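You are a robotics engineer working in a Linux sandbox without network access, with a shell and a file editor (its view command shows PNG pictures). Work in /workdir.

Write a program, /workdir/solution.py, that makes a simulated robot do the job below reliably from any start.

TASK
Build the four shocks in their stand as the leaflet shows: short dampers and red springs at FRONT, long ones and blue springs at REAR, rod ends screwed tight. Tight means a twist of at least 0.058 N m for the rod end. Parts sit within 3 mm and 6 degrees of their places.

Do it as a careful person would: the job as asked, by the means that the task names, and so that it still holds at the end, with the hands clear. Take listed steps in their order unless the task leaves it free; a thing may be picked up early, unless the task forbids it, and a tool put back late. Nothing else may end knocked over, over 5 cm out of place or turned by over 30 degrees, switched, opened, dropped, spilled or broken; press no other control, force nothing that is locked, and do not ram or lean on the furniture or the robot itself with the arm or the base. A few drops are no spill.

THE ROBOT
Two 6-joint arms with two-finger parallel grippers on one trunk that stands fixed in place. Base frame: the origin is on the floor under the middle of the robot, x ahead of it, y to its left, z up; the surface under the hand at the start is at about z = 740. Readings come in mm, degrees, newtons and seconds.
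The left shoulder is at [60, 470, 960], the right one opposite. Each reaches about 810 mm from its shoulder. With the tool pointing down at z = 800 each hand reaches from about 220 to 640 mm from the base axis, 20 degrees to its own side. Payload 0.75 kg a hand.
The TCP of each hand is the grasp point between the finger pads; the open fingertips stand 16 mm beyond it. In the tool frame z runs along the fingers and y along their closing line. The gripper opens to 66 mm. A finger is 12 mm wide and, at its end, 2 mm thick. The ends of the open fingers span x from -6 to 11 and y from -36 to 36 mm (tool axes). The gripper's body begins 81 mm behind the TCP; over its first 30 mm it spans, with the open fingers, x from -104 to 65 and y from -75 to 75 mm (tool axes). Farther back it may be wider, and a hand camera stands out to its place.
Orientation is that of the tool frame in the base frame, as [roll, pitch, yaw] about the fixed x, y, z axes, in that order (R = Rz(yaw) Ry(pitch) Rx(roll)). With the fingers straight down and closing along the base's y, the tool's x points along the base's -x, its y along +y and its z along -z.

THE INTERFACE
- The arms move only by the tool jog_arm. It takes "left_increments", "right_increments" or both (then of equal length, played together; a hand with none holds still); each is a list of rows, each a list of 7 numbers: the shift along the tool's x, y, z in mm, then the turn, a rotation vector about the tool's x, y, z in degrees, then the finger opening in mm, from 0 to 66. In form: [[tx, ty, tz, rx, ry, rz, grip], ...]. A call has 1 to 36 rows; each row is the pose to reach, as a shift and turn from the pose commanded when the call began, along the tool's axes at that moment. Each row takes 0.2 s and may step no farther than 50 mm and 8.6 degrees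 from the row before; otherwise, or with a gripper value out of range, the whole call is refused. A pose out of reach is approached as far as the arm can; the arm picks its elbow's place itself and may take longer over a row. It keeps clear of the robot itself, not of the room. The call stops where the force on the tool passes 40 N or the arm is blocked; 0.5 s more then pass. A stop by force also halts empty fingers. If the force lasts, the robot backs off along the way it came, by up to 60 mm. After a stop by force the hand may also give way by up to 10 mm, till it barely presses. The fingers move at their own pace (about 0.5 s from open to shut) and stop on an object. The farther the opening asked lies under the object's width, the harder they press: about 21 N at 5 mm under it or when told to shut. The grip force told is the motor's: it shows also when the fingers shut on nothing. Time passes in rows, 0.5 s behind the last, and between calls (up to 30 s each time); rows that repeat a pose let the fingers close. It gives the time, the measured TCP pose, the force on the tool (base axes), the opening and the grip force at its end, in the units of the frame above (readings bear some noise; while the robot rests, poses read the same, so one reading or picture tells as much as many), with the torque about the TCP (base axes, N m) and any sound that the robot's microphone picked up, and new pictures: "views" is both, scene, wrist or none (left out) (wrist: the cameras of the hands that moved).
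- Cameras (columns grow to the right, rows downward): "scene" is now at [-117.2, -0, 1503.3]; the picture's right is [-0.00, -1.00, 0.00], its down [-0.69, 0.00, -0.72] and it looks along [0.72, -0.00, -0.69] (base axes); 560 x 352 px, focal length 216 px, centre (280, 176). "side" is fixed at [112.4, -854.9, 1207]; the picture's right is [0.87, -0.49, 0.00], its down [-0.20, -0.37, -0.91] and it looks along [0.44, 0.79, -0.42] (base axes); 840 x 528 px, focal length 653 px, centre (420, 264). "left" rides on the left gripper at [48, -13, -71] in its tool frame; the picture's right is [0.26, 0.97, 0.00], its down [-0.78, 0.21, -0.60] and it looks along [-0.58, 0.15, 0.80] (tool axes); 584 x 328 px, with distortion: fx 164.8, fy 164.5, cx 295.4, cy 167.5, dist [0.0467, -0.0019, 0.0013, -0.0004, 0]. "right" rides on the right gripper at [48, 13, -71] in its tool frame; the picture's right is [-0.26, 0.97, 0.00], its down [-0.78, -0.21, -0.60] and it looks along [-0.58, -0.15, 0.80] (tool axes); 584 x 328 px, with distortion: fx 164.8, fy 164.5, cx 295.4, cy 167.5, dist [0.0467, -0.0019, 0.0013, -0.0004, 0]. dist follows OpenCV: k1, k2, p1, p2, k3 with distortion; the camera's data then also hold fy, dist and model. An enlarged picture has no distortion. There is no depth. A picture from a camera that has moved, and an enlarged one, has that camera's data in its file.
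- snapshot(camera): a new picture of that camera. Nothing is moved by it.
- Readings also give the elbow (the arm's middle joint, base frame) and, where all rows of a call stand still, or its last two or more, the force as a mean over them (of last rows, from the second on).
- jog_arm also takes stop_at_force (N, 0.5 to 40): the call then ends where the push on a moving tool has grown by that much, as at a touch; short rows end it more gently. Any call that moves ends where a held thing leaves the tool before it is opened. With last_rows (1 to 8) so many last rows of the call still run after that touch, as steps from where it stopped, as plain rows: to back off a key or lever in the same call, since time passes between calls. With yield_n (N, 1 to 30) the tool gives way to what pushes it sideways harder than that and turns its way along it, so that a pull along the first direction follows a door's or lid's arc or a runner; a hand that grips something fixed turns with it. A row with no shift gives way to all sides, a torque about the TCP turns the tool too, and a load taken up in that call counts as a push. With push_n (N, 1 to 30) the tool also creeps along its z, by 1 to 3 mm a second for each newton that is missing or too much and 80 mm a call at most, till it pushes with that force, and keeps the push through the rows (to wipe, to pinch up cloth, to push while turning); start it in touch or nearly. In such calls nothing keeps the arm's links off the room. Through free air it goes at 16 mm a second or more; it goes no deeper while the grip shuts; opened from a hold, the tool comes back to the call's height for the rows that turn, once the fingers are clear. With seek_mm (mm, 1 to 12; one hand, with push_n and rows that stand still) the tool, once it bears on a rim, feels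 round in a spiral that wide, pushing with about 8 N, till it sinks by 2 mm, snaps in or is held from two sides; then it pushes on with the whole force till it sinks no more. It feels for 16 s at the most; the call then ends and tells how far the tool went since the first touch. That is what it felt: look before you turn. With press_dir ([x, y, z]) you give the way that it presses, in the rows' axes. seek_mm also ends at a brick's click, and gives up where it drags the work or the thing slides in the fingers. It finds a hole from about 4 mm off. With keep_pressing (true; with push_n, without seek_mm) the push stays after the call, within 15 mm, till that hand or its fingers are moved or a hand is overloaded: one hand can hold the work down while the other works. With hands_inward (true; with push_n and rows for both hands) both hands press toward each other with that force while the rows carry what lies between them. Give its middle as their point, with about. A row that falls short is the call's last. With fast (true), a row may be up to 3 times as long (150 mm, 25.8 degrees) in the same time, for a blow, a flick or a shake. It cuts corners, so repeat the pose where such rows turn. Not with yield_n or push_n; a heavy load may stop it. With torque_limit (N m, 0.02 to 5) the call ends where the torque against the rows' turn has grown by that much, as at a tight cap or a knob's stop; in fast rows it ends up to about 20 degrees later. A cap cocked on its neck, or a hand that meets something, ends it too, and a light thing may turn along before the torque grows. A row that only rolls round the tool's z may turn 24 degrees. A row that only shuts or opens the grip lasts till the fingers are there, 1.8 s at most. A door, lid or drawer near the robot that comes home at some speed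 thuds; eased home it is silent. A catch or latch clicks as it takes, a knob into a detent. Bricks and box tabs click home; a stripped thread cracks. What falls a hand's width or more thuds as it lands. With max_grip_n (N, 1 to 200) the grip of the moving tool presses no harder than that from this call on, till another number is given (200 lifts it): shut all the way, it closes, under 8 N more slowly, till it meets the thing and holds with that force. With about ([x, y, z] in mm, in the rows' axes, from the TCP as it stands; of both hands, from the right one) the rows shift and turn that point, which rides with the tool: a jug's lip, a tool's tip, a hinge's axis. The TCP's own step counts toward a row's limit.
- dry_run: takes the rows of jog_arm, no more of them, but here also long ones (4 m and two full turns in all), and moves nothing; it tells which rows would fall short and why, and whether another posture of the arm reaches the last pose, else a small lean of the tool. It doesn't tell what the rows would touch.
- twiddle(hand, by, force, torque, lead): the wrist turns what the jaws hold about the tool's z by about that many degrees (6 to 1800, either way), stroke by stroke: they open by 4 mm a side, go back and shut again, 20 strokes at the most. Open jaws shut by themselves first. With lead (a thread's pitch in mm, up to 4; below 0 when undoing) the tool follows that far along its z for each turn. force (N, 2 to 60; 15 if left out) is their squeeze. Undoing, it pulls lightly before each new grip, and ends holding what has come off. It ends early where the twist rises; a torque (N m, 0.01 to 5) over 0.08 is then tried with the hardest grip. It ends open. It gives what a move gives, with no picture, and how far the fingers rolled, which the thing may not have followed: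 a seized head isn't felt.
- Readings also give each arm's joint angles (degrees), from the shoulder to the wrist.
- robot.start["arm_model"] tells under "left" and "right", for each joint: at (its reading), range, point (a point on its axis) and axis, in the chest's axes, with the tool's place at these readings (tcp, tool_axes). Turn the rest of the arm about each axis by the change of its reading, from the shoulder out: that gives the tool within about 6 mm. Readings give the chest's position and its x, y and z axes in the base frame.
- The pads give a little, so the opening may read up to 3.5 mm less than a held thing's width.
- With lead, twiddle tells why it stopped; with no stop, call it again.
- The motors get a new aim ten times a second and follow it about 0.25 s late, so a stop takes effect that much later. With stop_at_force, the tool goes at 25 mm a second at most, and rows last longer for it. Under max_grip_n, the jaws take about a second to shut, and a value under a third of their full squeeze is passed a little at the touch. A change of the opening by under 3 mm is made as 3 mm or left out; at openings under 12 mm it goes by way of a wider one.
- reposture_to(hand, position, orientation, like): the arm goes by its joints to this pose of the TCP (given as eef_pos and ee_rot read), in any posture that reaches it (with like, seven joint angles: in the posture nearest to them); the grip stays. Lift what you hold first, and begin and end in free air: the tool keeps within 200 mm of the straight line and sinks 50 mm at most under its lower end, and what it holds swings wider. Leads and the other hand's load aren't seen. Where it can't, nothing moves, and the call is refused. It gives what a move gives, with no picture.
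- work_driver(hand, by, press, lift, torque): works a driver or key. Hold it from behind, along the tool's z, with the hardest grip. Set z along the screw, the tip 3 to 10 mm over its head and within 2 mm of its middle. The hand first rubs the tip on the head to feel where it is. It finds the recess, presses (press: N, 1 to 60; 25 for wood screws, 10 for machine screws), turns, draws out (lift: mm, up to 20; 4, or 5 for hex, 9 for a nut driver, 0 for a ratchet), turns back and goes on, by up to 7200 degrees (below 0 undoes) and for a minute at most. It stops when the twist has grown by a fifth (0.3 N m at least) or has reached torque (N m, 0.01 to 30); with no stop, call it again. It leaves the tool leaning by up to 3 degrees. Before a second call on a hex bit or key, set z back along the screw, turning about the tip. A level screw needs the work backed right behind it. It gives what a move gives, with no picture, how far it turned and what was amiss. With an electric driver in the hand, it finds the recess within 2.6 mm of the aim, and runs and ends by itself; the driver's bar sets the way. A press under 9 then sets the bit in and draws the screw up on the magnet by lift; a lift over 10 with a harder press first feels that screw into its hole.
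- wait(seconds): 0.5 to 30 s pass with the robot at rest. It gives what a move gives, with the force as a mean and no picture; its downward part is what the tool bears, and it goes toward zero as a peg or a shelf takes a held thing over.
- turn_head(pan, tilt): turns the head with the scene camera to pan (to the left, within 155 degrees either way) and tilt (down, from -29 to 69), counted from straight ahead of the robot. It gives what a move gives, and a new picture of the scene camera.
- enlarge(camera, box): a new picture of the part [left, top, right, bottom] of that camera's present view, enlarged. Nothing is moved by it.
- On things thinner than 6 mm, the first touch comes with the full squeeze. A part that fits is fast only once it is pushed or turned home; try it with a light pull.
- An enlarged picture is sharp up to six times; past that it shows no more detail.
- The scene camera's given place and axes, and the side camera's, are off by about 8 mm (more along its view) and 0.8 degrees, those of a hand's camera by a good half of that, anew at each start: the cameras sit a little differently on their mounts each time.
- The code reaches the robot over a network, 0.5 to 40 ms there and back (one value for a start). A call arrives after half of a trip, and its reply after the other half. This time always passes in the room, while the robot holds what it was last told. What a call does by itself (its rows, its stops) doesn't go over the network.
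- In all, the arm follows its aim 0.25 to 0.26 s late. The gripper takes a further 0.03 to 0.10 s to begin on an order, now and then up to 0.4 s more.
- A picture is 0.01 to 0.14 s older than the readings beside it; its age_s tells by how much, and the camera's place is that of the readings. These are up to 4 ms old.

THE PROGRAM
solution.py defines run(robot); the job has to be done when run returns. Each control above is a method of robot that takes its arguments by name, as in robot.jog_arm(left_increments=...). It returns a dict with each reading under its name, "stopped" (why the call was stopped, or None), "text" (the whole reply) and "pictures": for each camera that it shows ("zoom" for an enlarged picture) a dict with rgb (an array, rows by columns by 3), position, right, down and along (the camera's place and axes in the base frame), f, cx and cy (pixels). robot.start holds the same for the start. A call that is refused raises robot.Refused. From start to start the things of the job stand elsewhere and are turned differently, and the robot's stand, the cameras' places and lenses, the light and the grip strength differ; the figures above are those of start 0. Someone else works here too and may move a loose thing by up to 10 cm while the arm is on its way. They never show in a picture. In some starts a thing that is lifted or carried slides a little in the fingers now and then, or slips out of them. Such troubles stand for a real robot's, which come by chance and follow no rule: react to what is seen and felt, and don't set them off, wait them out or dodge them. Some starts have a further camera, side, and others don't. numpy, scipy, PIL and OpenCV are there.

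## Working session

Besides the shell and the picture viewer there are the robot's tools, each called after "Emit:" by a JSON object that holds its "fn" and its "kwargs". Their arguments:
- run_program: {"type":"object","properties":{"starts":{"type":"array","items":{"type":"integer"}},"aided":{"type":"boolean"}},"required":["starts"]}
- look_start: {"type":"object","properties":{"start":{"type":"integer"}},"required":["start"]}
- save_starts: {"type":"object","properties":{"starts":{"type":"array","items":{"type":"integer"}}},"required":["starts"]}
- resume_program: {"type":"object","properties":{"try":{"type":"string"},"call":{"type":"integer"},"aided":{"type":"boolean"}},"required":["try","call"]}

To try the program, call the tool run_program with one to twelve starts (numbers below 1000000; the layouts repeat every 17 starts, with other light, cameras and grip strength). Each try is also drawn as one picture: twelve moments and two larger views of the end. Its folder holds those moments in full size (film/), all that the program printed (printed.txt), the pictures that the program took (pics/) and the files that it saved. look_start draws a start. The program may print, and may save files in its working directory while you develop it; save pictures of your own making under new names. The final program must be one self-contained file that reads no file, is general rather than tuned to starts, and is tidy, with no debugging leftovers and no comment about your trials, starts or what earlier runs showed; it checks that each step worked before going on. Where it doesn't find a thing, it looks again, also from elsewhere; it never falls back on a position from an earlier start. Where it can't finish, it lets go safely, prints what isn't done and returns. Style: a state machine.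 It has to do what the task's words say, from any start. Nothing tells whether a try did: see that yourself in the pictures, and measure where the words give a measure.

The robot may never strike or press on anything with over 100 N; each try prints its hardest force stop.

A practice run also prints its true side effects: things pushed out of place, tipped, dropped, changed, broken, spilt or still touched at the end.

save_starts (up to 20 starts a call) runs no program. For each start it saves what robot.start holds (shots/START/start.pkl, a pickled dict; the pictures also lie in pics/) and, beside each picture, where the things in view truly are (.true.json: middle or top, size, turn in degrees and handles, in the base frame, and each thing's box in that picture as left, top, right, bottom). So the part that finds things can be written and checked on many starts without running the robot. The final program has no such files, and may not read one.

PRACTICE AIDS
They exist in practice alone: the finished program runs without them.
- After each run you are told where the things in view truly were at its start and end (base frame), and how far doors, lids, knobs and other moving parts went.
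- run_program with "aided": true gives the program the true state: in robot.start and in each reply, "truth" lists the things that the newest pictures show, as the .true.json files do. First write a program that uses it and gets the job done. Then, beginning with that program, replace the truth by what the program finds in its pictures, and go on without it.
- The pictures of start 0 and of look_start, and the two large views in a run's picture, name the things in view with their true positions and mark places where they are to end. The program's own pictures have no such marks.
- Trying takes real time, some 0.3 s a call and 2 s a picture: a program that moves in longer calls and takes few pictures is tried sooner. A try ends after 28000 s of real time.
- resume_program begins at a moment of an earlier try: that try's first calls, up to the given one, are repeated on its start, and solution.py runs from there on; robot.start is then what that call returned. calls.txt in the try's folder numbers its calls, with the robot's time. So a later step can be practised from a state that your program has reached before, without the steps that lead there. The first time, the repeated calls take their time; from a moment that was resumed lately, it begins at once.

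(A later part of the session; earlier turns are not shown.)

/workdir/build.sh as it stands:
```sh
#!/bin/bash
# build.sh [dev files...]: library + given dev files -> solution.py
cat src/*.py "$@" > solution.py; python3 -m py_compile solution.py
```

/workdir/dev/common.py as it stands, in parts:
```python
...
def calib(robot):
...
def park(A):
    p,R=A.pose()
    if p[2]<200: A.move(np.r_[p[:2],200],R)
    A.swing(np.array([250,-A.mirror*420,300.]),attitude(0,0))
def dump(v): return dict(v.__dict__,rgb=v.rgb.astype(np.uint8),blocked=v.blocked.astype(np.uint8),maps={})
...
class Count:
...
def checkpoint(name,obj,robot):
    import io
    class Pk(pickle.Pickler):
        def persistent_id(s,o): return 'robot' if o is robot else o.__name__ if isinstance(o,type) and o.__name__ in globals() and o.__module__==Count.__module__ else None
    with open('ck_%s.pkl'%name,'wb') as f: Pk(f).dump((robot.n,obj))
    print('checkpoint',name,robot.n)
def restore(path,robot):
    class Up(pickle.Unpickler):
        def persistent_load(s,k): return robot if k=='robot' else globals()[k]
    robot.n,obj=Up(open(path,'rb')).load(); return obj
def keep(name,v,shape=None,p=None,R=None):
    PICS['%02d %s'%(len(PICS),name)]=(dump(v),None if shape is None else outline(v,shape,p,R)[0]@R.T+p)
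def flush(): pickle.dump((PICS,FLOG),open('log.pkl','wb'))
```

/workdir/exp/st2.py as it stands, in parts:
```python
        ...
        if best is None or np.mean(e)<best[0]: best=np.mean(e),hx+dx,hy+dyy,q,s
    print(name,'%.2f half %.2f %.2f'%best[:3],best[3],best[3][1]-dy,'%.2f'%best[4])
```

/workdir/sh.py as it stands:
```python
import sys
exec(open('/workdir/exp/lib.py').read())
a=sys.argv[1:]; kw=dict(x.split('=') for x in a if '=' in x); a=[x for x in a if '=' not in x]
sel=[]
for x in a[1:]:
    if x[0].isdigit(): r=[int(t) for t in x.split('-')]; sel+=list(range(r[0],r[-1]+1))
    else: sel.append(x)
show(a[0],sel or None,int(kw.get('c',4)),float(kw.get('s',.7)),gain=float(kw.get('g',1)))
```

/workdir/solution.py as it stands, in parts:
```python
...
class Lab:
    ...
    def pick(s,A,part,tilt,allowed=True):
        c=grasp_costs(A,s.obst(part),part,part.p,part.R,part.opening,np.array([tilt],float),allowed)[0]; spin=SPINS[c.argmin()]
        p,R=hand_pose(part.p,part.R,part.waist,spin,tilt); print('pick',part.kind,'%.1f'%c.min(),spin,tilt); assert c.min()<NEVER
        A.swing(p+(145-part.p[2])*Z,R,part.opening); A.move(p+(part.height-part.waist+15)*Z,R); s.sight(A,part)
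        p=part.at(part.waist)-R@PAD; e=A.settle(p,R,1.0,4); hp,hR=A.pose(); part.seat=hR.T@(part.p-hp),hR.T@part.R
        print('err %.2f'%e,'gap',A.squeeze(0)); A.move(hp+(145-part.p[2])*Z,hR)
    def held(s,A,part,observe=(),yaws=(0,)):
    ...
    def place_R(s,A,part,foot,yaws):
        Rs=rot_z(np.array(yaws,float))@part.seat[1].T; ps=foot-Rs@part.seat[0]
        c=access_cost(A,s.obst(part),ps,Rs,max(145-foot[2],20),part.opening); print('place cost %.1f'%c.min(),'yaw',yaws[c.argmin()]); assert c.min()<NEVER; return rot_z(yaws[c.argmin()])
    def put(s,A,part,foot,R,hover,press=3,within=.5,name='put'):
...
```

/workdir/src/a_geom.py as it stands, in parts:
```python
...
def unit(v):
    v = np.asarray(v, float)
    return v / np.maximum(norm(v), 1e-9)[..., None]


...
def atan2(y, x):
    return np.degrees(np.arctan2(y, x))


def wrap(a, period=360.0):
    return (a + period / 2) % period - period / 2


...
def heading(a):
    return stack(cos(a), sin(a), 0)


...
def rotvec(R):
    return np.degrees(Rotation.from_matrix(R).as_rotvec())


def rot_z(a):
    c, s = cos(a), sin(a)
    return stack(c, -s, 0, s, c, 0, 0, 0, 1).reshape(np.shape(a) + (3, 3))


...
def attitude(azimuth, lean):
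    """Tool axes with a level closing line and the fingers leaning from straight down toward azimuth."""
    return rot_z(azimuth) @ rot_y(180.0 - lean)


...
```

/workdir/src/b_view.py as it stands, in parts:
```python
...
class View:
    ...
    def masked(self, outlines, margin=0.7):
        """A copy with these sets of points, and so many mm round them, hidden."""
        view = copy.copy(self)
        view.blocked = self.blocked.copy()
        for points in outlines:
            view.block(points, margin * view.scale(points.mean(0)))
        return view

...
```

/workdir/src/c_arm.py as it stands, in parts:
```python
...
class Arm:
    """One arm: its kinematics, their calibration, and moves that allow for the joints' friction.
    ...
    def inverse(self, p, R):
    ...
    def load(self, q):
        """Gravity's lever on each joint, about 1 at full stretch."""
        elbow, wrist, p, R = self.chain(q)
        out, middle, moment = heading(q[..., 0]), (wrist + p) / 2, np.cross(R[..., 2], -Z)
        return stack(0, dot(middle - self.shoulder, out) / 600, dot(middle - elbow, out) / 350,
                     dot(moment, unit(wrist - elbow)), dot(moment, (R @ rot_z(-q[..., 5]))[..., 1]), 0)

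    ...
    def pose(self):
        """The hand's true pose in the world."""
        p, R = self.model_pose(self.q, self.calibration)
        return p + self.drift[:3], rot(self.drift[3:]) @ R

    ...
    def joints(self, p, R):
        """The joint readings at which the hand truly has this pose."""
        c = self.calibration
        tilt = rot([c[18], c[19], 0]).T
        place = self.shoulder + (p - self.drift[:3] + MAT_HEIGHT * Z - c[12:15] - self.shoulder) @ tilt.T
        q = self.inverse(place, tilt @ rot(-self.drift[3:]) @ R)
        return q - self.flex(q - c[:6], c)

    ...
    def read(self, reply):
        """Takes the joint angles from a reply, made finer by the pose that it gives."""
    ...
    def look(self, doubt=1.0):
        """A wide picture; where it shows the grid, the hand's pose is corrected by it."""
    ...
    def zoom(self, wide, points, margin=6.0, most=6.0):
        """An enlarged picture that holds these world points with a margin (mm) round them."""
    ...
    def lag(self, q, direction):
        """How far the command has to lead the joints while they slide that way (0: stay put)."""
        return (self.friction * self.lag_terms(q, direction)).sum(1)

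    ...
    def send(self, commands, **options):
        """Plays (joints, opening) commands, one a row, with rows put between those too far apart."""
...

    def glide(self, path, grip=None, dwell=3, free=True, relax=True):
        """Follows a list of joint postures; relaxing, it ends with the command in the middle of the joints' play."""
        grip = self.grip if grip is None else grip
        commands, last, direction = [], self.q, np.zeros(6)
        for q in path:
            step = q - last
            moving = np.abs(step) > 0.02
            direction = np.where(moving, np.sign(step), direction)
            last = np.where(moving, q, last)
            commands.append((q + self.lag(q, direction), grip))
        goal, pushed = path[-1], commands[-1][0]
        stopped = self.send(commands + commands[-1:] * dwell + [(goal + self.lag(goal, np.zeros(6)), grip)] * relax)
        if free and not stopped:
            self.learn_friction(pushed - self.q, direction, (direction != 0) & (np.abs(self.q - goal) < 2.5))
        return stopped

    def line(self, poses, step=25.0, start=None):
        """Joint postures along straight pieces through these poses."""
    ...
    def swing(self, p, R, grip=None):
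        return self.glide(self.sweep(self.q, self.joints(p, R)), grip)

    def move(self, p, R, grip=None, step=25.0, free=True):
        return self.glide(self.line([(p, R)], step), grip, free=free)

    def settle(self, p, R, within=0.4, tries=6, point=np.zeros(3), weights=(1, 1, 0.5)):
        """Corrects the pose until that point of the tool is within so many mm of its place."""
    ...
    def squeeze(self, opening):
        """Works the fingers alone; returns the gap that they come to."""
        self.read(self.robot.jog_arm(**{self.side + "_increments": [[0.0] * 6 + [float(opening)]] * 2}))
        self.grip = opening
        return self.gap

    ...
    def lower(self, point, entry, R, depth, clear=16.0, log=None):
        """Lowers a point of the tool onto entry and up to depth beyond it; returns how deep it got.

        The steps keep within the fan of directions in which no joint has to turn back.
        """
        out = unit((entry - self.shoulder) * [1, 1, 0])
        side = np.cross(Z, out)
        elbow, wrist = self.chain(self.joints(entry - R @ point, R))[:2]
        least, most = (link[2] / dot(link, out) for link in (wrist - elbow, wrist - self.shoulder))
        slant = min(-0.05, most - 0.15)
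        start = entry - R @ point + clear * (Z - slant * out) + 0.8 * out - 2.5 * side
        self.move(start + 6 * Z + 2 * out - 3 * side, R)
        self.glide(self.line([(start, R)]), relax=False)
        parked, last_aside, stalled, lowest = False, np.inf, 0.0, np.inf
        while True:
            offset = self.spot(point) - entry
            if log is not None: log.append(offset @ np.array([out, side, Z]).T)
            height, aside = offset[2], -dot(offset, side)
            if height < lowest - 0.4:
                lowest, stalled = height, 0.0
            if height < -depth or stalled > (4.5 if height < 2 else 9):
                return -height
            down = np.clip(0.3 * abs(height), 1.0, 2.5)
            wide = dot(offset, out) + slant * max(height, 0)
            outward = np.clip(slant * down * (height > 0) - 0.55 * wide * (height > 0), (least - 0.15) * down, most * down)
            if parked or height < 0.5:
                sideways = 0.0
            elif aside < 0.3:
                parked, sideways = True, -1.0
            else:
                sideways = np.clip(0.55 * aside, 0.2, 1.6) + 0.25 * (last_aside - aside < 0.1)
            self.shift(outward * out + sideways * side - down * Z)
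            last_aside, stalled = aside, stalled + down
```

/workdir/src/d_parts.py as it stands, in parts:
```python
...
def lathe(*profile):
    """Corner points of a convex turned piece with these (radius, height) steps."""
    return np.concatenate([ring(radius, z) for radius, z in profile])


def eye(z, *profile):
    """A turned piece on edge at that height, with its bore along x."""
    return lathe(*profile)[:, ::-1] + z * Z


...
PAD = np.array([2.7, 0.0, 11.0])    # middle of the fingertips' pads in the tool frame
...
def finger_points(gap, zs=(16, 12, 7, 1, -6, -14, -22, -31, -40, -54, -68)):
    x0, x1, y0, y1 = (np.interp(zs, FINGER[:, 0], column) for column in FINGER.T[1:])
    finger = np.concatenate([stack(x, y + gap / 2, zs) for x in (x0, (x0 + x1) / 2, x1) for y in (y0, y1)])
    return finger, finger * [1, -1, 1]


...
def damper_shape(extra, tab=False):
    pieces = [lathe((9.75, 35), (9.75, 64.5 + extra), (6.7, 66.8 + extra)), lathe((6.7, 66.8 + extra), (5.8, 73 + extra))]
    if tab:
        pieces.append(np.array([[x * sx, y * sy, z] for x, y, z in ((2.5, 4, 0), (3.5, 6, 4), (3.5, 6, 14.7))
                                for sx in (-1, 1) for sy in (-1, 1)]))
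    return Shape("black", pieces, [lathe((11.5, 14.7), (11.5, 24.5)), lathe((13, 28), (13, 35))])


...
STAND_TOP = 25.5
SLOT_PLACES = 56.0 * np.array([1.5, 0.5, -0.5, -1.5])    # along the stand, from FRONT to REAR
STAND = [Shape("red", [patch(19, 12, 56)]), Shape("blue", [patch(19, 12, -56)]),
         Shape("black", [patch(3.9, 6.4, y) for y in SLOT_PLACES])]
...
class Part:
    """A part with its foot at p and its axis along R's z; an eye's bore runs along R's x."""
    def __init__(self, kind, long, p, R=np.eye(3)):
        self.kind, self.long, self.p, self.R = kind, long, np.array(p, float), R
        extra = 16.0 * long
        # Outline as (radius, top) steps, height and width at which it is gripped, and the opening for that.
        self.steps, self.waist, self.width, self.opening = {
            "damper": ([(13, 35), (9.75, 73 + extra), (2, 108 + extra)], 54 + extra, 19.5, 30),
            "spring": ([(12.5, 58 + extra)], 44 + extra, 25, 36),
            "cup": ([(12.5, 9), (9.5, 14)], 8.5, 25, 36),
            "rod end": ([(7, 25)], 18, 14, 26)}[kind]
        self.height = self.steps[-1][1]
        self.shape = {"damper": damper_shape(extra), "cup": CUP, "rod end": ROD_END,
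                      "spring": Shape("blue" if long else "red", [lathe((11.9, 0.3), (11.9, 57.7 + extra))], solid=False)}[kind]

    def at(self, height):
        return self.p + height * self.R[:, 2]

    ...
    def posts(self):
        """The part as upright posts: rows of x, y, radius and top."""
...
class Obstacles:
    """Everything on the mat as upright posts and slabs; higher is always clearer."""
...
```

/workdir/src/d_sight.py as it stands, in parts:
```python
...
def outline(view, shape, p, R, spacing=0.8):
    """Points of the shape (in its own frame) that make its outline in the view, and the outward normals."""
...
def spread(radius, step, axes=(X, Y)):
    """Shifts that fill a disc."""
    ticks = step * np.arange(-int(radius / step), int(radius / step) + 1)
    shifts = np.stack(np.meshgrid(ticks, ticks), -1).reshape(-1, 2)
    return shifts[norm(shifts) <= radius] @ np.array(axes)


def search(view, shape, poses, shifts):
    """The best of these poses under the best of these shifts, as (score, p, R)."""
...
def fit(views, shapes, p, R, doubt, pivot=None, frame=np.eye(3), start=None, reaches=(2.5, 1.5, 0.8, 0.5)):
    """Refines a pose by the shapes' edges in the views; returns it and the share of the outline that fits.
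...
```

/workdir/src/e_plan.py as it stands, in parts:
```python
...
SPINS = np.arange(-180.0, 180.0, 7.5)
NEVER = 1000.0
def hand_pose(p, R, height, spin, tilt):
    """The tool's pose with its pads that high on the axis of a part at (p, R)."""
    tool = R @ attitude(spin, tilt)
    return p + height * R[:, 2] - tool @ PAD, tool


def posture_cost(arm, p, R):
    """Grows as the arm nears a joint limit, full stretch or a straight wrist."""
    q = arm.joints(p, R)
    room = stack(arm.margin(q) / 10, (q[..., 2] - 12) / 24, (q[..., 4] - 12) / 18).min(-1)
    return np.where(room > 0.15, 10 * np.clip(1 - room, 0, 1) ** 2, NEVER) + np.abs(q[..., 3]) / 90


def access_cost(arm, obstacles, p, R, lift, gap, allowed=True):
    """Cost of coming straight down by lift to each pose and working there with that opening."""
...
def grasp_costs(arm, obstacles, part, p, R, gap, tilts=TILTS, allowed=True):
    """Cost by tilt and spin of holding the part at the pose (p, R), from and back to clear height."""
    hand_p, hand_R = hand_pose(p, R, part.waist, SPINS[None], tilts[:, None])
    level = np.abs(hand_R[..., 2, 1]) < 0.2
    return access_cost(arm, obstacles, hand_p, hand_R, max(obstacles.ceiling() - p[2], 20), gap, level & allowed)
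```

Emit:
{"fn": "resume_program", "kwargs": {"try": "012_start0", "call": 46}}

```text
start 0: the program ran to its end; ended at 557 s after 522 calls; force stops 0; side effects: none; picture: runs/017_start0/film.png
truly, at the start (base frame, mm): short damper middle [596.0, 191.0, 801.0], turned -100.0 degrees; red spring middle [484.0, 225.0, 769.0], turned -122.0 degrees; spring cup middle [481.0, -481.0, 747.0], turned -16.0 degrees; short damper middle [597.0, 287.0, 801.0], turned -93.0 degrees; red spring middle [359.0, 242.0, 769.0], turned -51.0 degrees; spring cup middle [553.0, -74.0, 747.0], turned 103.0 degrees; long damper middle [596.0, 239.0, 809.0], turned -86.0 degrees; blue spring middle [400.0, 164.0, 777.0], turned 67.0 degrees; spring cup middle [305.0, -265.0, 747.0], turned -77.0 degrees; long damper middle [595.0, 143.0, 809.0], turned -79.0 degrees; blue spring middle [509.0, 155.0, 777.0], turned 105.0 degrees; spring cup middle [447.0, -57.0, 747.0], turned -5.0 degrees; rod end middle [545.0, -289.0, 766.0], turned -97.0 degrees; rod end middle [549.0, -331.0, 766.0], turned -87.0 degrees; rod end middle [553.0, -372.0, 766.0], turned -77.0 degrees; rod end middle [579.0, -476.0, 745.0], turned -148.0 degrees
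truly, at the end (base frame, mm): short damper middle [596.0, 191.0, 801.0], turned -100.0 degrees; red spring middle [484.0, 225.0, 769.0], turned -122.0 degrees; spring cup middle [481.0, -481.0, 747.0], turned -16.0 degrees; short damper middle [597.0, 287.0, 801.0], turned -93.0 degrees; red spring middle [359.0, 242.0, 769.0], turned -51.0 degrees; spring cup middle [553.0, -74.0, 747.0], turned 103.0 degrees; long damper middle [596.0, 239.0, 809.0], turned -86.0 degrees; blue spring middle [400.0, 164.0, 777.0], turned 67.0 degrees; spring cup middle [305.0, -265.0, 747.0], turned -77.0 degrees; long damper middle [595.0, 143.0, 809.0], turned -79.0 degrees; blue spring middle [509.0, 155.0, 777.0], turned 105.0 degrees; spring cup middle [447.0, -57.0, 747.0], turned -5.0 degrees; rod end middle [545.0, -289.0, 766.0], turned -97.0 degrees; rod end middle [549.0, -331.0, 766.0], turned -87.0 degrees; rod end middle [553.0, -372.0, 766.0], turned -77.0 degrees; rod end middle [579.0, -476.0, 745.0], turned -148.0 degrees
left 15 18.6  2.8 -1.5 |  1.1  0.3 |  0.4  0.5 |  0.1  0.5 | -0.0  0.5 | -0.2  0.3 | -0.2  0.3 -5.2
left 30 16.3  1.3 -2.6 |  0.0  0.5 |  0.1  1.0 |  0.7  0.8 |  0.1  0.7 |  1.6  0.4 |  1.6  0.4 -0.7
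left 15 17.4  2.0 -1.6 | -0.2 -0.8 | -0.6 -0.0 | -1.1  0.2 | -0.5  0.6 | -0.6  0.9 | -0.3  1.0 -6.8
left 15 13.7  0.1 -2.4 |  1.1 -0.3 |  1.1  0.8 |  0.3  1.0 |  0.1  1.0 | -0.5  1.1 | -1.2  0.9 -5.6
left 13 19.2  3.9 -2.7 |  0.2  1.5 |  2.3  0.9 |  2.3  0.9 |  2.3  0.9 |  2.3  0.9 |  2.3  0.9 6.4
left 24 15.0  1.7 -2.2 |  0.7  0.9 | -0.3  1.0 |  0.9  1.2 |  0.8  1.2 |  0.8  1.2 |  0.8  1.2 0.7
left 14 19.0  3.3 -2.8 |  1.2  0.3 |  0.3  0.5 | -0.4  0.6 | -0.6  0.8 | -1.0  0.8 | -0.9  0.6 -5.4
left 8 16.0  3.3 -1.8 |  1.9  0.9 |  1.9  0.9 |  1.9  0.9 |  1.9  0.9 |  1.9  0.9 |  1.9  0.9 9.3
right 32 12.7  1.2 -3.0 |  0.1  0.4 |  0.5  0.8 |  0.3  0.8 | -0.7  0.9 | -0.4  0.5 | -0.1  0.2 -5.4
right 16 15.0  0.4 -2.7 |  0.7  0.1 |  0.1 -0.2 | -0.5  0.3 | -0.9 -0.0 | -1.1 -0.1 | -0.1 -0.2 -6.2
right 8 16.0  1.5 -2.4 |  1.4  0.0 |  1.4  0.0 |  1.4  0.0 |  1.4  0.0 |  1.4  0.0 |  1.4  0.0 9.4
right 17 18.7  3.0 -5.2 | -0.4  0.0 |  0.0  0.6 | -0.5  0.8 |  0.4  0.7 |  0.4  0.7 |  0.4  0.7 1.2
right 26 13.6  0.0 -2.6 |  0.9 -0.1 | -0.0 -0.2 |  1.0 -0.7 |  0.4 -0.8 | -0.4 -0.8 | -0.1 -1.1 -5.0
right 33 18.4  3.6 -4.0 | -0.2 -0.2 |  0.6  0.2 |  1.0  0.1 |  0.4  0.1 | -0.4  0.0 |  0.4  0.3 -5.1
right 28 17.2  1.8 -4.9 | -0.5  0.0 |  0.7  0.2 | -0.1  0.2 | -1.0  0.3 |  1.1  0.3 |  1.1  0.3 -1.2
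right 29 17.1  3.3 -4.3 |  0.1 -0.3 |  0.4 -0.2 |  0.5 -0.3 | -0.2 -0.3 | -0.2 -0.3 | -0.2 -0.2 -3.2
right 15 18.9  2.2 -4.1 |  0.1 -0.2 |  0.5  0.4 |  0.7  0.4 | -0.2  0.7 | -1.1  1.1 | -1.6  1.0 -5.4
right 22 17.9  2.6 -4.8 |  0.1  0.2 | -0.6  0.7 |  2.0 -0.5 |  2.0 -0.5 |  2.0 -0.5 |  2.0 -0.5 4.3
right 25 17.8  1.7 -4.1 | -0.6  1.5 |  0.7  1.4 | -0.2  1.7 |  0.8  1.2 |  0.8  1.2 |  0.8  1.2 0.8
right 14 16.3  1.3 -2.4 |  1.2 -0.5 | -0.3 -0.0 | -0.2  0.4 | -0.6  0.4 | -0.4  0.4 | -0.7 -0.0 -5.6
right 13 15.1  1.8 -3.3 | -0.4 -0.2 | -0.2  0.1 | -0.6  0.3 |  0.1  0.0 |  0.1  0.3 | -0.1  0.2 -5.6
right 32 18.0  1.6 -4.5 |  0.5  0.8 |  0.3  1.0 | -0.1  1.1 |  0.3  0.9 | -0.5  1.1 | -1.1  1.1 -9.1
right 14 15.6  0.9 -4.1 | -0.4  0.7 |  1.5  0.1 |  1.5  0.1 |  1.5  0.1 |  1.5  0.1 |  1.5  0.1 6.3
right 31 17.2 -0.0 -3.6 |  1.2  0.0 |  0.4  0.7 |  0.0  0.6 | -0.0  0.9 | -0.2  0.9 |  0.0  0.8 -5.9
```

```bash
cd /workdir && cat > dev/t6.py <<'E'
def run(robot):
    robot=Count(robot); s=restore('/workdir/runs/012_start0/ck_cal.pkl',robot); L,Rr=s.L,s.Rr; OUT=[]
    sh=Arm.shift
    def shift(A,step):
        c0,q0=A.inverse(*A.aim),A.q; sh(A,step); OUT[-1].append((step,A.inverse(*A.aim)-c0,A.q-q0,A.inverse(*A.aim)-A.q,A.reply['clock'],A.pose()[0],A.reply['right_contact_force']))
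    Arm.shift=shift
    for A,az,ln,z,dn in [(Rr,45,30,120,18)]:
        A.friction=A.FRICTION.copy(); A.friction_doubt=np.array([np.diag(r**2) for r in A.FRICTION_DOUBT])
        R=attitude(az,ln); T=np.array([505.5,-22.5,z]); pt=PAD-R.T@Z*dn
        A.swing(T+60*Z-R@pt,R)
        for rep in range(5):
            OUT.append([]); A.lower(pt,T,R,5)
    pickle.dump(OUT,open('log.pkl','wb'))
E
./build.sh dev/common.py dev/ops.py dev/t6.py
```

```text
(no output)
```

Emit:
{"fn": "resume_program", "kwargs": {"try": "012_start0", "call": 46}}

```text
start 0: the program ran to its end; ended at 209 s after 129 calls; force stops 0; side effects: none; picture: runs/018_start0/film.png
truly, at the start (base frame, mm): short damper middle [596.0, 191.0, 801.0], turned -100.0 degrees; red spring middle [484.0, 225.0, 769.0], turned -122.0 degrees; spring cup middle [481.0, -481.0, 747.0], turned -16.0 degrees; short damper middle [597.0, 287.0, 801.0], turned -93.0 degrees; red spring middle [359.0, 242.0, 769.0], turned -51.0 degrees; spring cup middle [553.0, -74.0, 747.0], turned 103.0 degrees; long damper middle [596.0, 239.0, 809.0], turned -86.0 degrees; blue spring middle [400.0, 164.0, 777.0], turned 67.0 degrees; spring cup middle [305.0, -265.0, 747.0], turned -77.0 degrees; long damper middle [595.0, 143.0, 809.0], turned -79.0 degrees; blue spring middle [509.0, 155.0, 777.0], turned 105.0 degrees; spring cup middle [447.0, -57.0, 747.0], turned -5.0 degrees; rod end middle [545.0, -289.0, 766.0], turned -97.0 degrees; rod end middle [549.0, -331.0, 766.0], turned -87.0 degrees; rod end middle [553.0, -372.0, 766.0], turned -77.0 degrees; rod end middle [579.0, -476.0, 745.0], turned -148.0 degrees
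truly, at the end (base frame, mm): short damper middle [596.0, 191.0, 801.0], turned -100.0 degrees; red spring middle [484.0, 225.0, 769.0], turned -122.0 degrees; spring cup middle [481.0, -481.0, 747.0], turned -16.0 degrees; short damper middle [597.0, 287.0, 801.0], turned -93.0 degrees; red spring middle [359.0, 242.0, 769.0], turned -51.0 degrees; spring cup middle [553.0, -74.0, 747.0], turned 103.0 degrees; long damper middle [596.0, 239.0, 809.0], turned -86.0 degrees; blue spring middle [400.0, 164.0, 777.0], turned 67.0 degrees; spring cup middle [305.0, -265.0, 747.0], turned -77.0 degrees; long damper middle [595.0, 143.0, 809.0], turned -79.0 degrees; blue spring middle [509.0, 155.0, 777.0], turned 105.0 degrees; spring cup middle [447.0, -57.0, 747.0], turned -5.0 degrees; rod end middle [545.0, -289.0, 766.0], turned -97.0 degrees; rod end middle [549.0, -331.0, 766.0], turned -87.0 degrees; rod end middle [553.0, -372.0, 766.0], turned -77.0 degrees; rod end middle [579.0, -476.0, 745.0], turned -148.0 degrees
```

```bash
cd /workdir && cat > exp/f3.py <<'E'
exec(open('/workdir/exp/lib.py').read())
O=pickle.load(open(sorted(glob.glob('runs/*/log.pkl'))[-1],'rb')); out=unit(np.array([445,448,0.]))
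f=lambda x:' '.join('%4d'%round(v) for v in x)
print([len(L) for L in O])
for L in sorted(O,key=len)[-2:]:
    L=L[:26]
    print('step r',f([l[0]@out*10 for l in L])); print('step z',f([l[0][2]*10 for l in L]))
    for j in (1,2,4):
        print('dc',j,' ',f([l[1][j]*100 for l in L])); print('dq',j,' ',f([l[2][j]*100 for l in L]));  print('lag',j,'',f([l[3][j]*100 for l in L]))
    print('z     ',f([(l[5][2]-140)*10 for l in L])); print()
E
python3 exp/f3.py
```

```text
[13, 28, 9, 34, 34]
step r    2    1    0   -2   -4   -6   -2   -5   -6    4    3    3    2    0   -4   -6   -4   -3   -3   -2   -2   -5    0    0    0    0
step z  -25  -25  -25  -25  -25  -25  -25  -25  -25  -21  -16  -16  -17  -18  -19  -16  -12  -11  -10  -10  -10  -10  -10  -10  -10  -10
dc 1     15   15   12    9    4   -1   10    2    2   21   16   16   16   12    3   -2    0    0    0    3    3   -3    7    7    7    7
dq 1     -7   -1   -4   -1   -2   -2    0    0   -5    2   -1   -1    0    0   -1    0    2   -1    1    0    1    1   -3    3    0    0
lag 1  -266 -251 -235 -225 -219 -219 -209 -206 -199 -180 -163 -146 -131 -119 -115 -116 -119 -118 -119 -116 -113 -117 -108 -104  -97  -90
dc 2     22   22   28   33   42   51   31   45   45    4    2    2    6   14   34   35   25   22   20   15   14   25    8    8    8    7
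dq 2     35   24   36   10   16   59   12   26   90   31    3    2   -3   -2   34   28    1   25   16    4    3   36   19   15    4   10
lag 2   -11  -13  -21    2   28   20   39   59   14  -13  -14  -13   -4   11   10   18   41   38   42   53   64   54   42   35   38   35
dc 4    -38  -37  -39  -42  -46  -50  -41  -48  -48  -25  -18  -19  -21  -26  -37  -33  -24  -22  -20  -18  -17  -22  -15  -14  -14  -14
dq 4    -46  -41  -52  -26  -33  -53  -36  -36  -66  -36   -9  -19   -7  -24  -55  -30   -1  -33  -16   -4  -20  -31  -14  -12  -19   -6
lag 4   -53  -49  -36  -53  -65  -62  -67  -78  -60  -49  -58  -57  -72  -74  -55  -59  -82  -71  -74  -88  -85  -76  -77  -79  -74  -82
z       267  258  247  246  243  214  212  202  158  141  142  145  148  153  141  128  125  115  106  104  105   85   78   66   67   61

step r   -9    0   -1   -1   -3   -3   -2   -6   -1    2    1   -1   -2   -3   -2   -2   -2    0    0    0    0    0    0    0    0    0
step z  -25  -25  -25  -25  -25  -25  -25  -25  -18  -15  -15  -15  -15  -13  -10  -10  -10  -10  -10  -10  -10  -10  -10  -10  -10  -10
dc 1    -10   11   11   11    7    7    9    2    8   13   11    7    5    1    3    3    3    6    6    6    7    7    7    7    7    7
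dq 1    -13   -2   -4    0   -2   -6    3   -1   -5    1   -1   -3   -1    1   -1    1   -2   -1    0   -1   -1    1   -1    0   -3    1
lag 1  -325 -312 -297 -286 -277 -264 -258 -255 -242 -230 -218 -208 -203 -203 -199 -197 -192 -184 -177 -170 -162 -157 -150 -143 -133 -127
dc 2     66   29   29   30   37   36   33   46   21    6    9   17   21   23   15   14   15    8    8    8    8    8    8    8    8    8
dq 2     79   26   29   27   30   45   25   48   33   -2    9   10   21   30    5   22   33    6    1    4   22    2    2   12    3    0
lag 2    62   66   66   69   76   67   76   74   62   71   71   77   77   71   82   74   56   58   65   69   55   61   67   62   67   74
dc 4    -57  -41  -40  -40  -44  -43  -42  -48  -29  -19  -20  -23  -25  -24  -18  -17  -18  -15  -15  -15  -15  -15  -15  -15  -15  -15
dq 4    -52  -35  -38  -46  -39  -56  -52  -43  -29   -1  -23  -18  -36  -34   -5  -31  -18   -3  -10   -7  -33   -7   -4  -30    2    0
lag 4   -96 -102 -104  -98 -103  -90  -80  -85  -86 -104 -101 -106  -95  -86  -98  -84  -83  -95 -100 -107  -89  -97 -108  -93 -109 -123
z       236  227  218  209  198  183  173  149  137  138  137  137  130  115  114  104   87   85   86   86   78   76   76   73   74   73
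```

```bash
cd /workdir && python3 - <<'E'
s=open('src/c_arm.py').read()
s=s.replace('''dwell=3, free=True, relax=True):
        """Follows a list of joint postures; relaxing, it ends with the command in the middle of the joints' play."""''','''dwell=3, free=True):
        """Follows a list of joint postures and ends with the command in the middle of the joints' play."""''').replace("grip)] * relax)","grip)])")
s=s.replace('''        self.move(start + 6 * Z + 2 * out - 3 * side, R)
        self.glide(self.line([(start, R)]), relax=False)
''','''        self.move(start + 8 * (Z - slant * out) - 3 * side, R)
        q = self.joints(start, R)
        sliding = np.sign(q - self.q) * [0, 0, 0, 1, 1, 1] + [1, 1, 1, 0, 0, 0]
        self.send([(q + self.lag(q, sliding), self.grip)] * 2)
''')
open('src/c_arm.py','w').write(s)
E
cat > dev/t6.py <<'E'
def run(robot):
    robot=Count(robot); s=restore('/workdir/runs/012_start0/ck_cal.pkl',robot); L,Rr=s.L,s.Rr
    for A,az,ln,z,dn in [(L,-20,40,50,54),(Rr,45,30,120,18),(Rr,80,40,120,18)]:
        A.friction=A.FRICTION.copy(); A.friction_doubt=np.array([np.diag(r**2) for r in A.FRICTION_DOUBT])
        R=attitude(az,ln); T=np.array([505.5,-22.5,z]); pt=PAD-R.T@Z*dn
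        A.swing(T+60*Z-R@pt,R)
        for rep in range(8):
            o=[]; A.lower(pt,T,R,5,log=o); o=np.array(o); zz=np.minimum.accumulate(o[:,2])
            print(A.side,len(o),'%4.1f'%o[0,2],' | '.join('%4.1f %4.1f'%tuple(np.interp(-h,-zz,o[:,k]) for k in(0,1)) for h in(30,8,4,2,0,-2,-5)),'%.1f'%o[-1,2])
        park(A)
    flush()
E
./build.sh dev/common.py dev/ops.py dev/t6.py
```

```text
(no output)
```

Emit:
{"fn": "resume_program", "kwargs": {"try": "012_start0", "call": 46}}

```text
start 0: the program ran to its end; ended at 463 s after 404 calls; force stops 0; side effects: none; picture: runs/019_start0/film.png
truly, at the start (base frame, mm): short damper middle [596.0, 191.0, 801.0], turned -100.0 degrees; red spring middle [484.0, 225.0, 769.0], turned -122.0 degrees; spring cup middle [481.0, -481.0, 747.0], turned -16.0 degrees; short damper middle [597.0, 287.0, 801.0], turned -93.0 degrees; red spring middle [359.0, 242.0, 769.0], turned -51.0 degrees; spring cup middle [553.0, -74.0, 747.0], turned 103.0 degrees; long damper middle [596.0, 239.0, 809.0], turned -86.0 degrees; blue spring middle [400.0, 164.0, 777.0], turned 67.0 degrees; spring cup middle [305.0, -265.0, 747.0], turned -77.0 degrees; long damper middle [595.0, 143.0, 809.0], turned -79.0 degrees; blue spring middle [509.0, 155.0, 777.0], turned 105.0 degrees; spring cup middle [447.0, -57.0, 747.0], turned -5.0 degrees; rod end middle [545.0, -289.0, 766.0], turned -97.0 degrees; rod end middle [549.0, -331.0, 766.0], turned -87.0 degrees; rod end middle [553.0, -372.0, 766.0], turned -77.0 degrees; rod end middle [579.0, -476.0, 745.0], turned -148.0 degrees
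truly, at the end (base frame, mm): short damper middle [596.0, 191.0, 801.0], turned -100.0 degrees; red spring middle [484.0, 225.0, 769.0], turned -122.0 degrees; spring cup middle [481.0, -481.0, 747.0], turned -16.0 degrees; short damper middle [597.0, 287.0, 801.0], turned -93.0 degrees; red spring middle [359.0, 242.0, 769.0], turned -51.0 degrees; spring cup middle [553.0, -74.0, 747.0], turned 103.0 degrees; long damper middle [596.0, 239.0, 809.0], turned -86.0 degrees; blue spring middle [400.0, 164.0, 777.0], turned 67.0 degrees; spring cup middle [305.0, -265.0, 747.0], turned -77.0 degrees; long damper middle [595.0, 143.0, 809.0], turned -79.0 degrees; blue spring middle [509.0, 155.0, 777.0], turned 105.0 degrees; spring cup middle [447.0, -57.0, 747.0], turned -5.0 degrees; rod end middle [545.0, -289.0, 766.0], turned -97.0 degrees; rod end middle [549.0, -331.0, 766.0], turned -87.0 degrees; rod end middle [553.0, -372.0, 766.0], turned -77.0 degrees; rod end middle [579.0, -476.0, 745.0], turned -148.0 degrees
left 15 20.9  3.7 -2.0 |  0.8 -0.0 |  0.8  0.3 | -0.2  0.4 | -0.5  0.5 | -0.4  0.3 | -0.7  0.1 -5.9
left 16 14.8  0.4 -2.0 |  1.9  0.6 |  0.6  0.6 |  0.1  0.7 |  0.0  1.0 | -0.7  1.3 | -1.2  1.1 -5.3
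left 15 19.6  2.2 -2.2 |  0.6  1.1 | -0.1  1.0 | -0.3  0.9 | -0.8  0.8 | -0.6  0.8 | -0.4  0.9 -5.5
left 17 18.2  3.3 -4.8 | -0.8 -1.0 |  0.4  0.6 | -0.5  0.9 | -0.2  0.9 | -0.1  1.1 | -0.0  1.2 -5.8
left 16 19.1  2.5 -3.1 |  0.7  1.0 | -0.6  1.2 | -0.4  1.1 | -0.3  1.0 | -0.2  1.1 | -0.7  1.0 -6.3
left 16 17.7  2.0 -5.3 |  1.1  0.3 | -0.1  1.0 | -0.3  1.3 |  0.1  1.6 | -0.3  1.8 | -0.2  1.7 -6.2
left 15 19.7  2.0 -3.7 |  1.1  0.5 |  0.9  0.6 |  1.0  0.7 |  0.1  0.8 | -1.1  1.0 | -1.1  1.0 -5.2
left 15 21.3  3.9 -1.6 |  1.5 -0.1 |  0.2  0.4 | -0.8  0.6 | -1.2  0.5 | -1.1  0.5 | -1.4  0.7 -6.0
right 16 17.7  4.5 -1.2 |  0.7 -0.4 | -0.4 -0.2 |  0.6 -0.2 | -0.3 -0.3 | -0.0 -0.5 | -0.6 -0.4 -6.4
right 17 13.8  2.2 -1.5 |  0.8 -0.8 | -0.8 -0.4 | -0.4  0.1 | -0.9 -0.3 | -1.3 -0.2 |  0.0 -0.0 -6.1
right 18 11.6 -0.7 -2.5 | -1.4 -1.0 | -1.4  0.8 |  0.8  0.9 |  1.3  0.6 |  1.6  0.7 |  1.7  0.7 -5.4
right 15 16.1  2.5 -4.4 |  0.4  0.2 | -0.4  0.3 | -0.6  0.2 | -0.0  0.2 |  0.2  0.2 |  0.6  0.3 -7.1
right 15 14.7  2.2 -3.9 |  0.3 -0.2 |  0.3  0.2 |  0.4  0.4 | -0.5  0.2 | -0.2  0.4 | -0.7  0.4 -5.5
right 14 15.8  0.8 -2.8 |  0.8 -0.3 |  0.3  0.3 | -0.4  0.2 | -0.8  0.2 | -1.1  0.1 | -0.4 -0.1 -8.0
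right 17 14.8  4.6 -3.2 |  2.2 -1.5 |  0.4 -0.7 |  0.1 -0.2 | -0.3 -0.3 |  0.1 -0.2 |  0.1 -0.4 -6.1
right 14 15.3  2.3 -3.2 |  0.6  0.1 |  0.7  0.3 |  0.2  0.3 | -0.2  0.0 | -0.4 -0.0 |  0.6 -1.0 -5.8
right 15 14.9  3.4 -2.7 |  0.9 -0.7 |  0.2  0.7 | -1.1  1.0 | -0.6  0.9 | -0.5  0.9 | -0.9  0.8 -7.8
right 15 15.7  3.0 -3.7 |  0.8 -0.6 | -0.6  0.5 | -0.4  0.6 |  0.2  0.0 | -0.9  0.3 | -0.9  0.0 -5.0
right 13 14.9  0.4 -2.5 |  1.8 -0.1 |  0.5  0.2 |  0.2  0.3 | -0.7  0.6 | -1.4  0.7 | -1.7  0.4 -6.6
right 14 15.7  1.4 -4.9 |  1.2 -0.4 |  0.1  0.2 | -0.3  0.4 | -0.2  0.4 | -0.5  0.6 |  0.2  0.4 -5.9
right 16 15.0  3.3 -4.2 | -0.2 -2.8 |  0.2  0.9 | -0.8  0.9 | -1.1  1.2 | -0.6  1.1 | -0.0  0.9 -7.0
right 17 13.6  4.0 -2.8 |  1.6 -1.4 |  0.1 -0.5 | -0.9 -0.3 | -0.9 -0.2 | -1.1 -0.1 | -0.7  0.1 -5.9
right 15 16.8  3.6 -2.9 |  0.4 -0.5 | -0.4 -0.2 | -1.1  0.2 | -1.0  0.4 | -1.1  0.3 | -0.8 -1.2 -6.7
right 15 13.6  0.9 -2.2 |  0.5 -0.8 |  0.6  0.1 | -0.3  0.8 | -0.1  0.8 | -0.2  0.9 | -0.4  0.7 -5.4
```

```bash
cd /workdir && python3 - <<'E'
s=open('src/c_arm.py').read()
s=s.replace("+ 0.8 * out - 2.5 * side","- 2.8 * side").replace("elif aside < 0.3:\n                parked, sideways = True, -1.0","elif aside < 0.65:\n                parked, sideways = True, -1.3")
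s=s.replace("- 0.55 * wide * (height > 0)","- 0.45 * (wide - 0.2) * (height > 0)").replace("np.clip(0.55 * aside, 0.2, 1.6)","np.clip(0.5 * (aside - 0.3), 0.2, 1.6)")
open('src/c_arm.py','w').write(s)
s=open('src/d_parts.py').read()
old=s[s.index('        self.shape = {"damper"'):s.index('    def at(self')]
s=s.replace(old,old+'''    def hull(self):
        """Sets of points round the part as it stands, one for each step of its outline."""
        bottoms = [0] + [top for _, top in self.steps]
        return [lathe((radius, bottom), (radius, top)) @ self.R.T + self.p for (radius, top), bottom in zip(self.steps, bottoms)]

''')
open('src/d_parts.py','w').write(s)
E
cat > dev/ops.py <<'E'
class Lab:
    def __init__(s,robot):
        s.robot=robot; s.Rr,s.L=calib(robot); s.setup()
    def setup(s):
        parts=[Part('damper',l,[x,y,7.3],rot_z(0)) for l,x,y,a in [(0,596,191,-100),(0,597,287,-93),(1,596,239,-86),(1,595,143,-79)]]
        parts+=[Part('spring',l,[x,y,0]) for l,x,y in [(0,484,225),(0,359,242),(1,400,164),(1,509,155)]]
        parts+=[Part('cup',0,[x,y,0]) for x,y in [(481,-481),(553,-74),(305,-265),(447,-57)]]
        parts+=[Part('rod end',0,[x,y,13.5],rot_z(a+90)) for x,y,a in [(545,-289,-97),(549,-331,-87),(553,-372,-77)]]
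        for p in parts: p.p+=[-2,1,0]
        s.parts=parts; s.stand=np.array([505.5,-50.5,STAND_TOP])
        s.slabs=[(s.stand,0,(23,121),STAND_TOP,0),(np.array([596,215]),0,(20,100),22,0),(np.array([549,-351]),5,(18,90),14,0),(np.array([740,0]),0,(50,200),300,0.3)]
        s.slots=[s.stand+y*Y for y in SLOT_PLACES]
        for A in (s.L,s.Rr): A.friction=A.FRICTION.copy(); A.friction_doubt=np.array([np.diag(r**2) for r in A.FRICTION_DOUBT])
    def obst(s,*ex): return Obstacles([r for p in s.parts if p not in ex for r in p.posts()],s.slabs)
    def other(s,A): return s.L if A is s.Rr else s.Rr
    def sight(s,A,part,radius=10,doubt=(20,20,.4,.5,.5,.1),name='sight',w=None):
        w=w or A.look(); z=A.zoom(w,[part.at(0),part.at(part.height)] if part.kind!='damper' else [part.at(35),part.at(part.height)],radius+10)
        sc,p,R=search(z,part.shape,[(part.p,part.R)],spread(radius,1.0)); p,R,sh=fit([z],[part.shape],p,R,doubt)
        print(name,part.kind,'%.2f %.2f'%(sc,sh),p-part.p,rotvec(R@part.R.T)); keep(name,z,part.shape,p,R); part.p,part.R=p,R
    def pick(s,A,part,tilt,allowed=True):
        c=grasp_costs(A,s.obst(part),part,part.p,part.R,part.opening,np.array([tilt],float),allowed)[0]; spin=SPINS[c.argmin()]
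        p,R=hand_pose(part.p,part.R,part.waist,spin,tilt); print('pick',part.kind,'%.1f'%c.min(),spin,tilt); assert c.min()<NEVER
        A.swing(p+(145-part.p[2])*Z,R,part.opening); A.move(p+(part.height-part.waist+15)*Z,R); s.sight(A,part,doubt=(20,20,.4,.5,.5,20 if part.kind=='rod end' else .1))
        p,R=hand_pose(part.p,part.R,part.waist,spin,tilt); e=A.settle(p,R,1.0,4); hp,hR=A.pose(); part.seat=hR.T@(part.p-hp),hR.T@part.R
        print('err %.2f'%e,'gap',A.squeeze(0)); A.move(hp+(145-part.p[2])*Z,hR)
    def pose_for(s,part,foot,R):
        hR=R@part.seat[1].T; return foot-hR@part.seat[0],hR
    def place_R(s,A,part,foot,yaws):
        Rs=rot_z(np.array(yaws,float))@part.seat[1].T; ps=foot-Rs@part.seat[0]
        c=access_cost(A,s.obst(part),ps,Rs,max(145-foot[2],20),part.opening); print('place cost %.1f'%c.min(),'yaw',yaws[c.argmin()]); assert c.min()<NEVER; return rot_z(yaws[c.argmin()])
    def watch(s,A,point,hR):
        B=s.other(A); az0=atan2(*(hR@[-1,0,1])[1::-1]); az=SPINS; R=attitude(az,35); p=np.r_[point[:2],175]-150*heading(az)
        c=posture_cost(B,p,R)+((np.abs(wrap(az-az0))-90)/15)**2; k=c.argmin(); print('watch',az0,az[k],'%.1f'%c[k]); B.swing(p[k],R[k],66); return B,B.look()
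    def gauge(s,A,B,wb,part,target,pts,yaws=(0,)):
        wa=A.look(); hp,hR=A.pose(); part.p,part.R=hp+hR@part.seat[0],hR@part.seat[1]
        pts=list(pts)+[part.at(0),part.at(min(part.height,part.waist))]
        views=[A.zoom(wa,pts,13),B.zoom(wb,pts,13)]
        views[1]=views[1].masked([f@hR.T+hp for f in finger_points(A.gap)])
        shape=damper_shape(16*part.long,True) if part.kind=='damper' else part.shape
        if target:
            shapes,tp,tR=target
            for v in views:
                ray=unit(tp-v.p); a=unit(np.cross(Z,ray)); fr=np.array([a,np.cross(ray,a),ray]).T
                p,R,sh=fit([v.masked(part.hull(),2)],shapes,tp,tR,[3,3,.3,.01,.01,.01],frame=fr); print(' reg %.2f'%sh,(p-tp)@fr); v.p=v.p-(p-tp)
                keep('target',v,shapes[-1],tp,tR)
            if shapes is STAND: views=[v.masked([x+tp for x in STAND[2].pieces],.3) for v in views]
        best=None
        for yaw in yaws:
            r=fit(views,[shape],part.p,part.R@rot_z(yaw),[3,3,3,5,5,8 if part.kind in('damper','rod end') else .1],pivot=part.at(part.waist))
            if best is None or r[2]>best[2]: best=r
        p,R,sh=best; print('held',part.kind,'%.2f'%sh,p-part.p,rotvec(R@part.R.T)); part.seat=hR.T@(p-hp),hR.T@R; part.p,part.R=p,R
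        for v in views: keep('held',v,shape,p,R)
    def put(s,A,part,entry,yaws,depth,target=None,pts=(),fityaws=(0,)):
        R=s.place_R(A,part,entry-depth*Z,yaws); p,hR=s.pose_for(part,entry,R); A.swing(p+max(145-entry[2],20)*Z,hR); A.move(p+18*Z,hR)
        B,wb=s.watch(A,entry,hR); s.gauge(A,B,wb,part,target,[entry]+list(pts),fityaws)
        if len(yaws)>2: R=rot_z(atan2(part.R[1,0],part.R[0,0]))
        o=[]; d=A.lower(part.seat[0],entry,s.pose_for(part,entry,R)[1],depth,log=o); print('depth %.1f'%d,' | '.join('%.1f %.1f %.1f'%tuple(x) for x in o[4:]))
        keep('down',B.zoom(wb,[entry,entry+40*Z],15)); part.p,part.R=entry-d*Z,R; return B,wb,d
    def release(s,A,part):
        A.squeeze(part.opening); p,R=A.pose(); A.move(p+(part.height-part.waist+25)*Z,R)
E
cat > dev/t5.py <<'E'
def run(robot):
    robot=Count(robot); s=restore('/workdir/runs/012_start0/ck_cal.pkl',robot); s.setup(); L,Rr=s.L,s.Rr
    try:
        d=s.parts[1]; s.pick(L,d,40,np.abs(SPINS+35)<22); e=s.slots[1]
        B,wb,dep=s.put(L,d,e,[0,180],17,(STAND,s.stand,np.eye(3)),[e+30*Y,e-30*Y],(-14,-7,0,7,14)); assert dep>8
        s.release(L,d); s.sight(L,d,1,(.5,.5,3,3,3,.1),'seated'); s.sight(B,d,1,(.5,.5,3,3,3,.1),'seated',wb); print(d.p)
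        p,R=L.pose(); L.move(np.r_[p[:2],200],R); park(B); checkpoint('damper',s,robot)
        sp=s.parts[4]; s.pick(L,sp,35)
        B,wb,dep=s.put(L,sp,d.at(73),SPINS,38); s.release(L,sp); s.sight(B,sp,1,(1,1,3,3,3,.1),'seated',wb); print(sp.p); park(L); park(Rr); checkpoint('spring',s,robot)
        c=s.parts[11]; s.pick(Rr,c,30)
        B,wb,dep=s.put(Rr,c,d.at(108),SPINS,19); s.release(Rr,c); s.sight(Rr,c,1,(2,2,2,3,3,.1),'seated'); s.sight(B,c,1,(2,2,2,3,3,.1),'seated',wb); print(c.p)
        p,R=Rr.pose(); Rr.move(np.r_[p[:2],200],R); park(B); checkpoint('cup',s,robot)
    finally: flush()
E
./build.sh dev/common.py dev/ops.py dev/t5.py
```

```text
(no output)
```

Emit:
{"fn": "resume_program", "kwargs": {"try": "012_start0", "call": 46}}

```text
start 0: the program crashed; ended at 135 s after 29 calls; force stops 0; side effects: damper is still touched; picture: runs/020_start0/film.png
truly, at the start (base frame, mm): short damper middle [596.0, 191.0, 801.0], turned -100.0 degrees; red spring middle [484.0, 225.0, 769.0], turned -122.0 degrees; spring cup middle [481.0, -481.0, 747.0], turned -16.0 degrees; short damper middle [597.0, 287.0, 801.0], turned -93.0 degrees; red spring middle [359.0, 242.0, 769.0], turned -51.0 degrees; spring cup middle [553.0, -74.0, 747.0], turned 103.0 degrees; long damper middle [596.0, 239.0, 809.0], turned -86.0 degrees; blue spring middle [400.0, 164.0, 777.0], turned 67.0 degrees; spring cup middle [305.0, -265.0, 747.0], turned -77.0 degrees; long damper middle [595.0, 143.0, 809.0], turned -79.0 degrees; blue spring middle [509.0, 155.0, 777.0], turned 105.0 degrees; spring cup middle [447.0, -57.0, 747.0], turned -5.0 degrees; rod end middle [545.0, -289.0, 766.0], turned -97.0 degrees; rod end middle [549.0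, -331.0, 766.0], turned -87.0 degrees; rod end middle [553.0, -372.0, 766.0], turned -77.0 degrees; rod end middle [579.0, -476.0, 745.0], turned -148.0 degrees
truly, at the end (base frame, mm): short damper middle [596.0, 191.0, 801.0], turned -100.0 degrees; red spring middle [484.0, 225.0, 769.0], turned -122.0 degrees; spring cup middle [481.0, -481.0, 747.0], turned -16.0 degrees; short damper middle [507.0, -23.0, 820.0], turned -97.0 degrees; red spring middle [359.0, 242.0, 769.0], turned -51.0 degrees; spring cup middle [553.0, -74.0, 747.0], turned 103.0 degrees; long damper middle [596.0, 239.0, 809.0], turned -86.0 degrees; blue spring middle [400.0, 164.0, 777.0], turned 67.0 degrees; spring cup middle [305.0, -265.0, 747.0], turned -77.0 degrees; long damper middle [595.0, 143.0, 809.0], turned -79.0 degrees; blue spring middle [509.0, 155.0, 777.0], turned 105.0 degrees; spring cup middle [447.0, -57.0, 747.0], turned -5.0 degrees; rod end middle [545.0, -289.0, 766.0], turned -97.0 degrees; rod end middle [549.0, -331.0, 766.0], turned -87.0 degrees; rod end middle [553.0, -372.0, 766.0], turned -77.0 degrees; rod end middle [579.0, -476.0, 745.0], turned -148.0 degrees
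pick damper 0.6 -52.5 40
sight damper 0.89 0.85 [ 2.22 -1.49 -0.31] [-0.02 -0.01  0.  ]
err 0.44 gap 18.2
place cost 2.1 yaw 0
watch -52.60802199664794 30.0 0.6
 reg 0.97 [ 0.01 -0.1  -0.24]
 reg 0.97 [ 0.76  0.35 -0.1 ]
held damper 0.82 [-1.64 -1.44  0.81] [-0.89  0.81  7.06]
depth -0.7 0.5 -0.6 6.8 | -0.1 -0.5 3.6 | 0.2 -0.3 2.0 | 0.4 -0.4 0.8 | 0.6 -0.3 0.7 | 1.4 -0.1 0.9 | 2.0 -0.3 0.7 | 2.2 -0.4 0.8 | 2.5 -0.4 0.7
Traceback (most recent call last):
  File "solution.py", line 1086, in run
    B,wb,dep=s.put(L,d,e,[0,180],17,(STAND,s.stand,np.eye(3)),[e+30*Y,e-30*Y],(-14,-7,0,7,14)); assert dep>8
                                                                                                       ^^^^^
AssertionError
```

```bash
cd /workdir && python3 sh.py 020 1-5 c=3 s=.8
```

```text
(no output)
```

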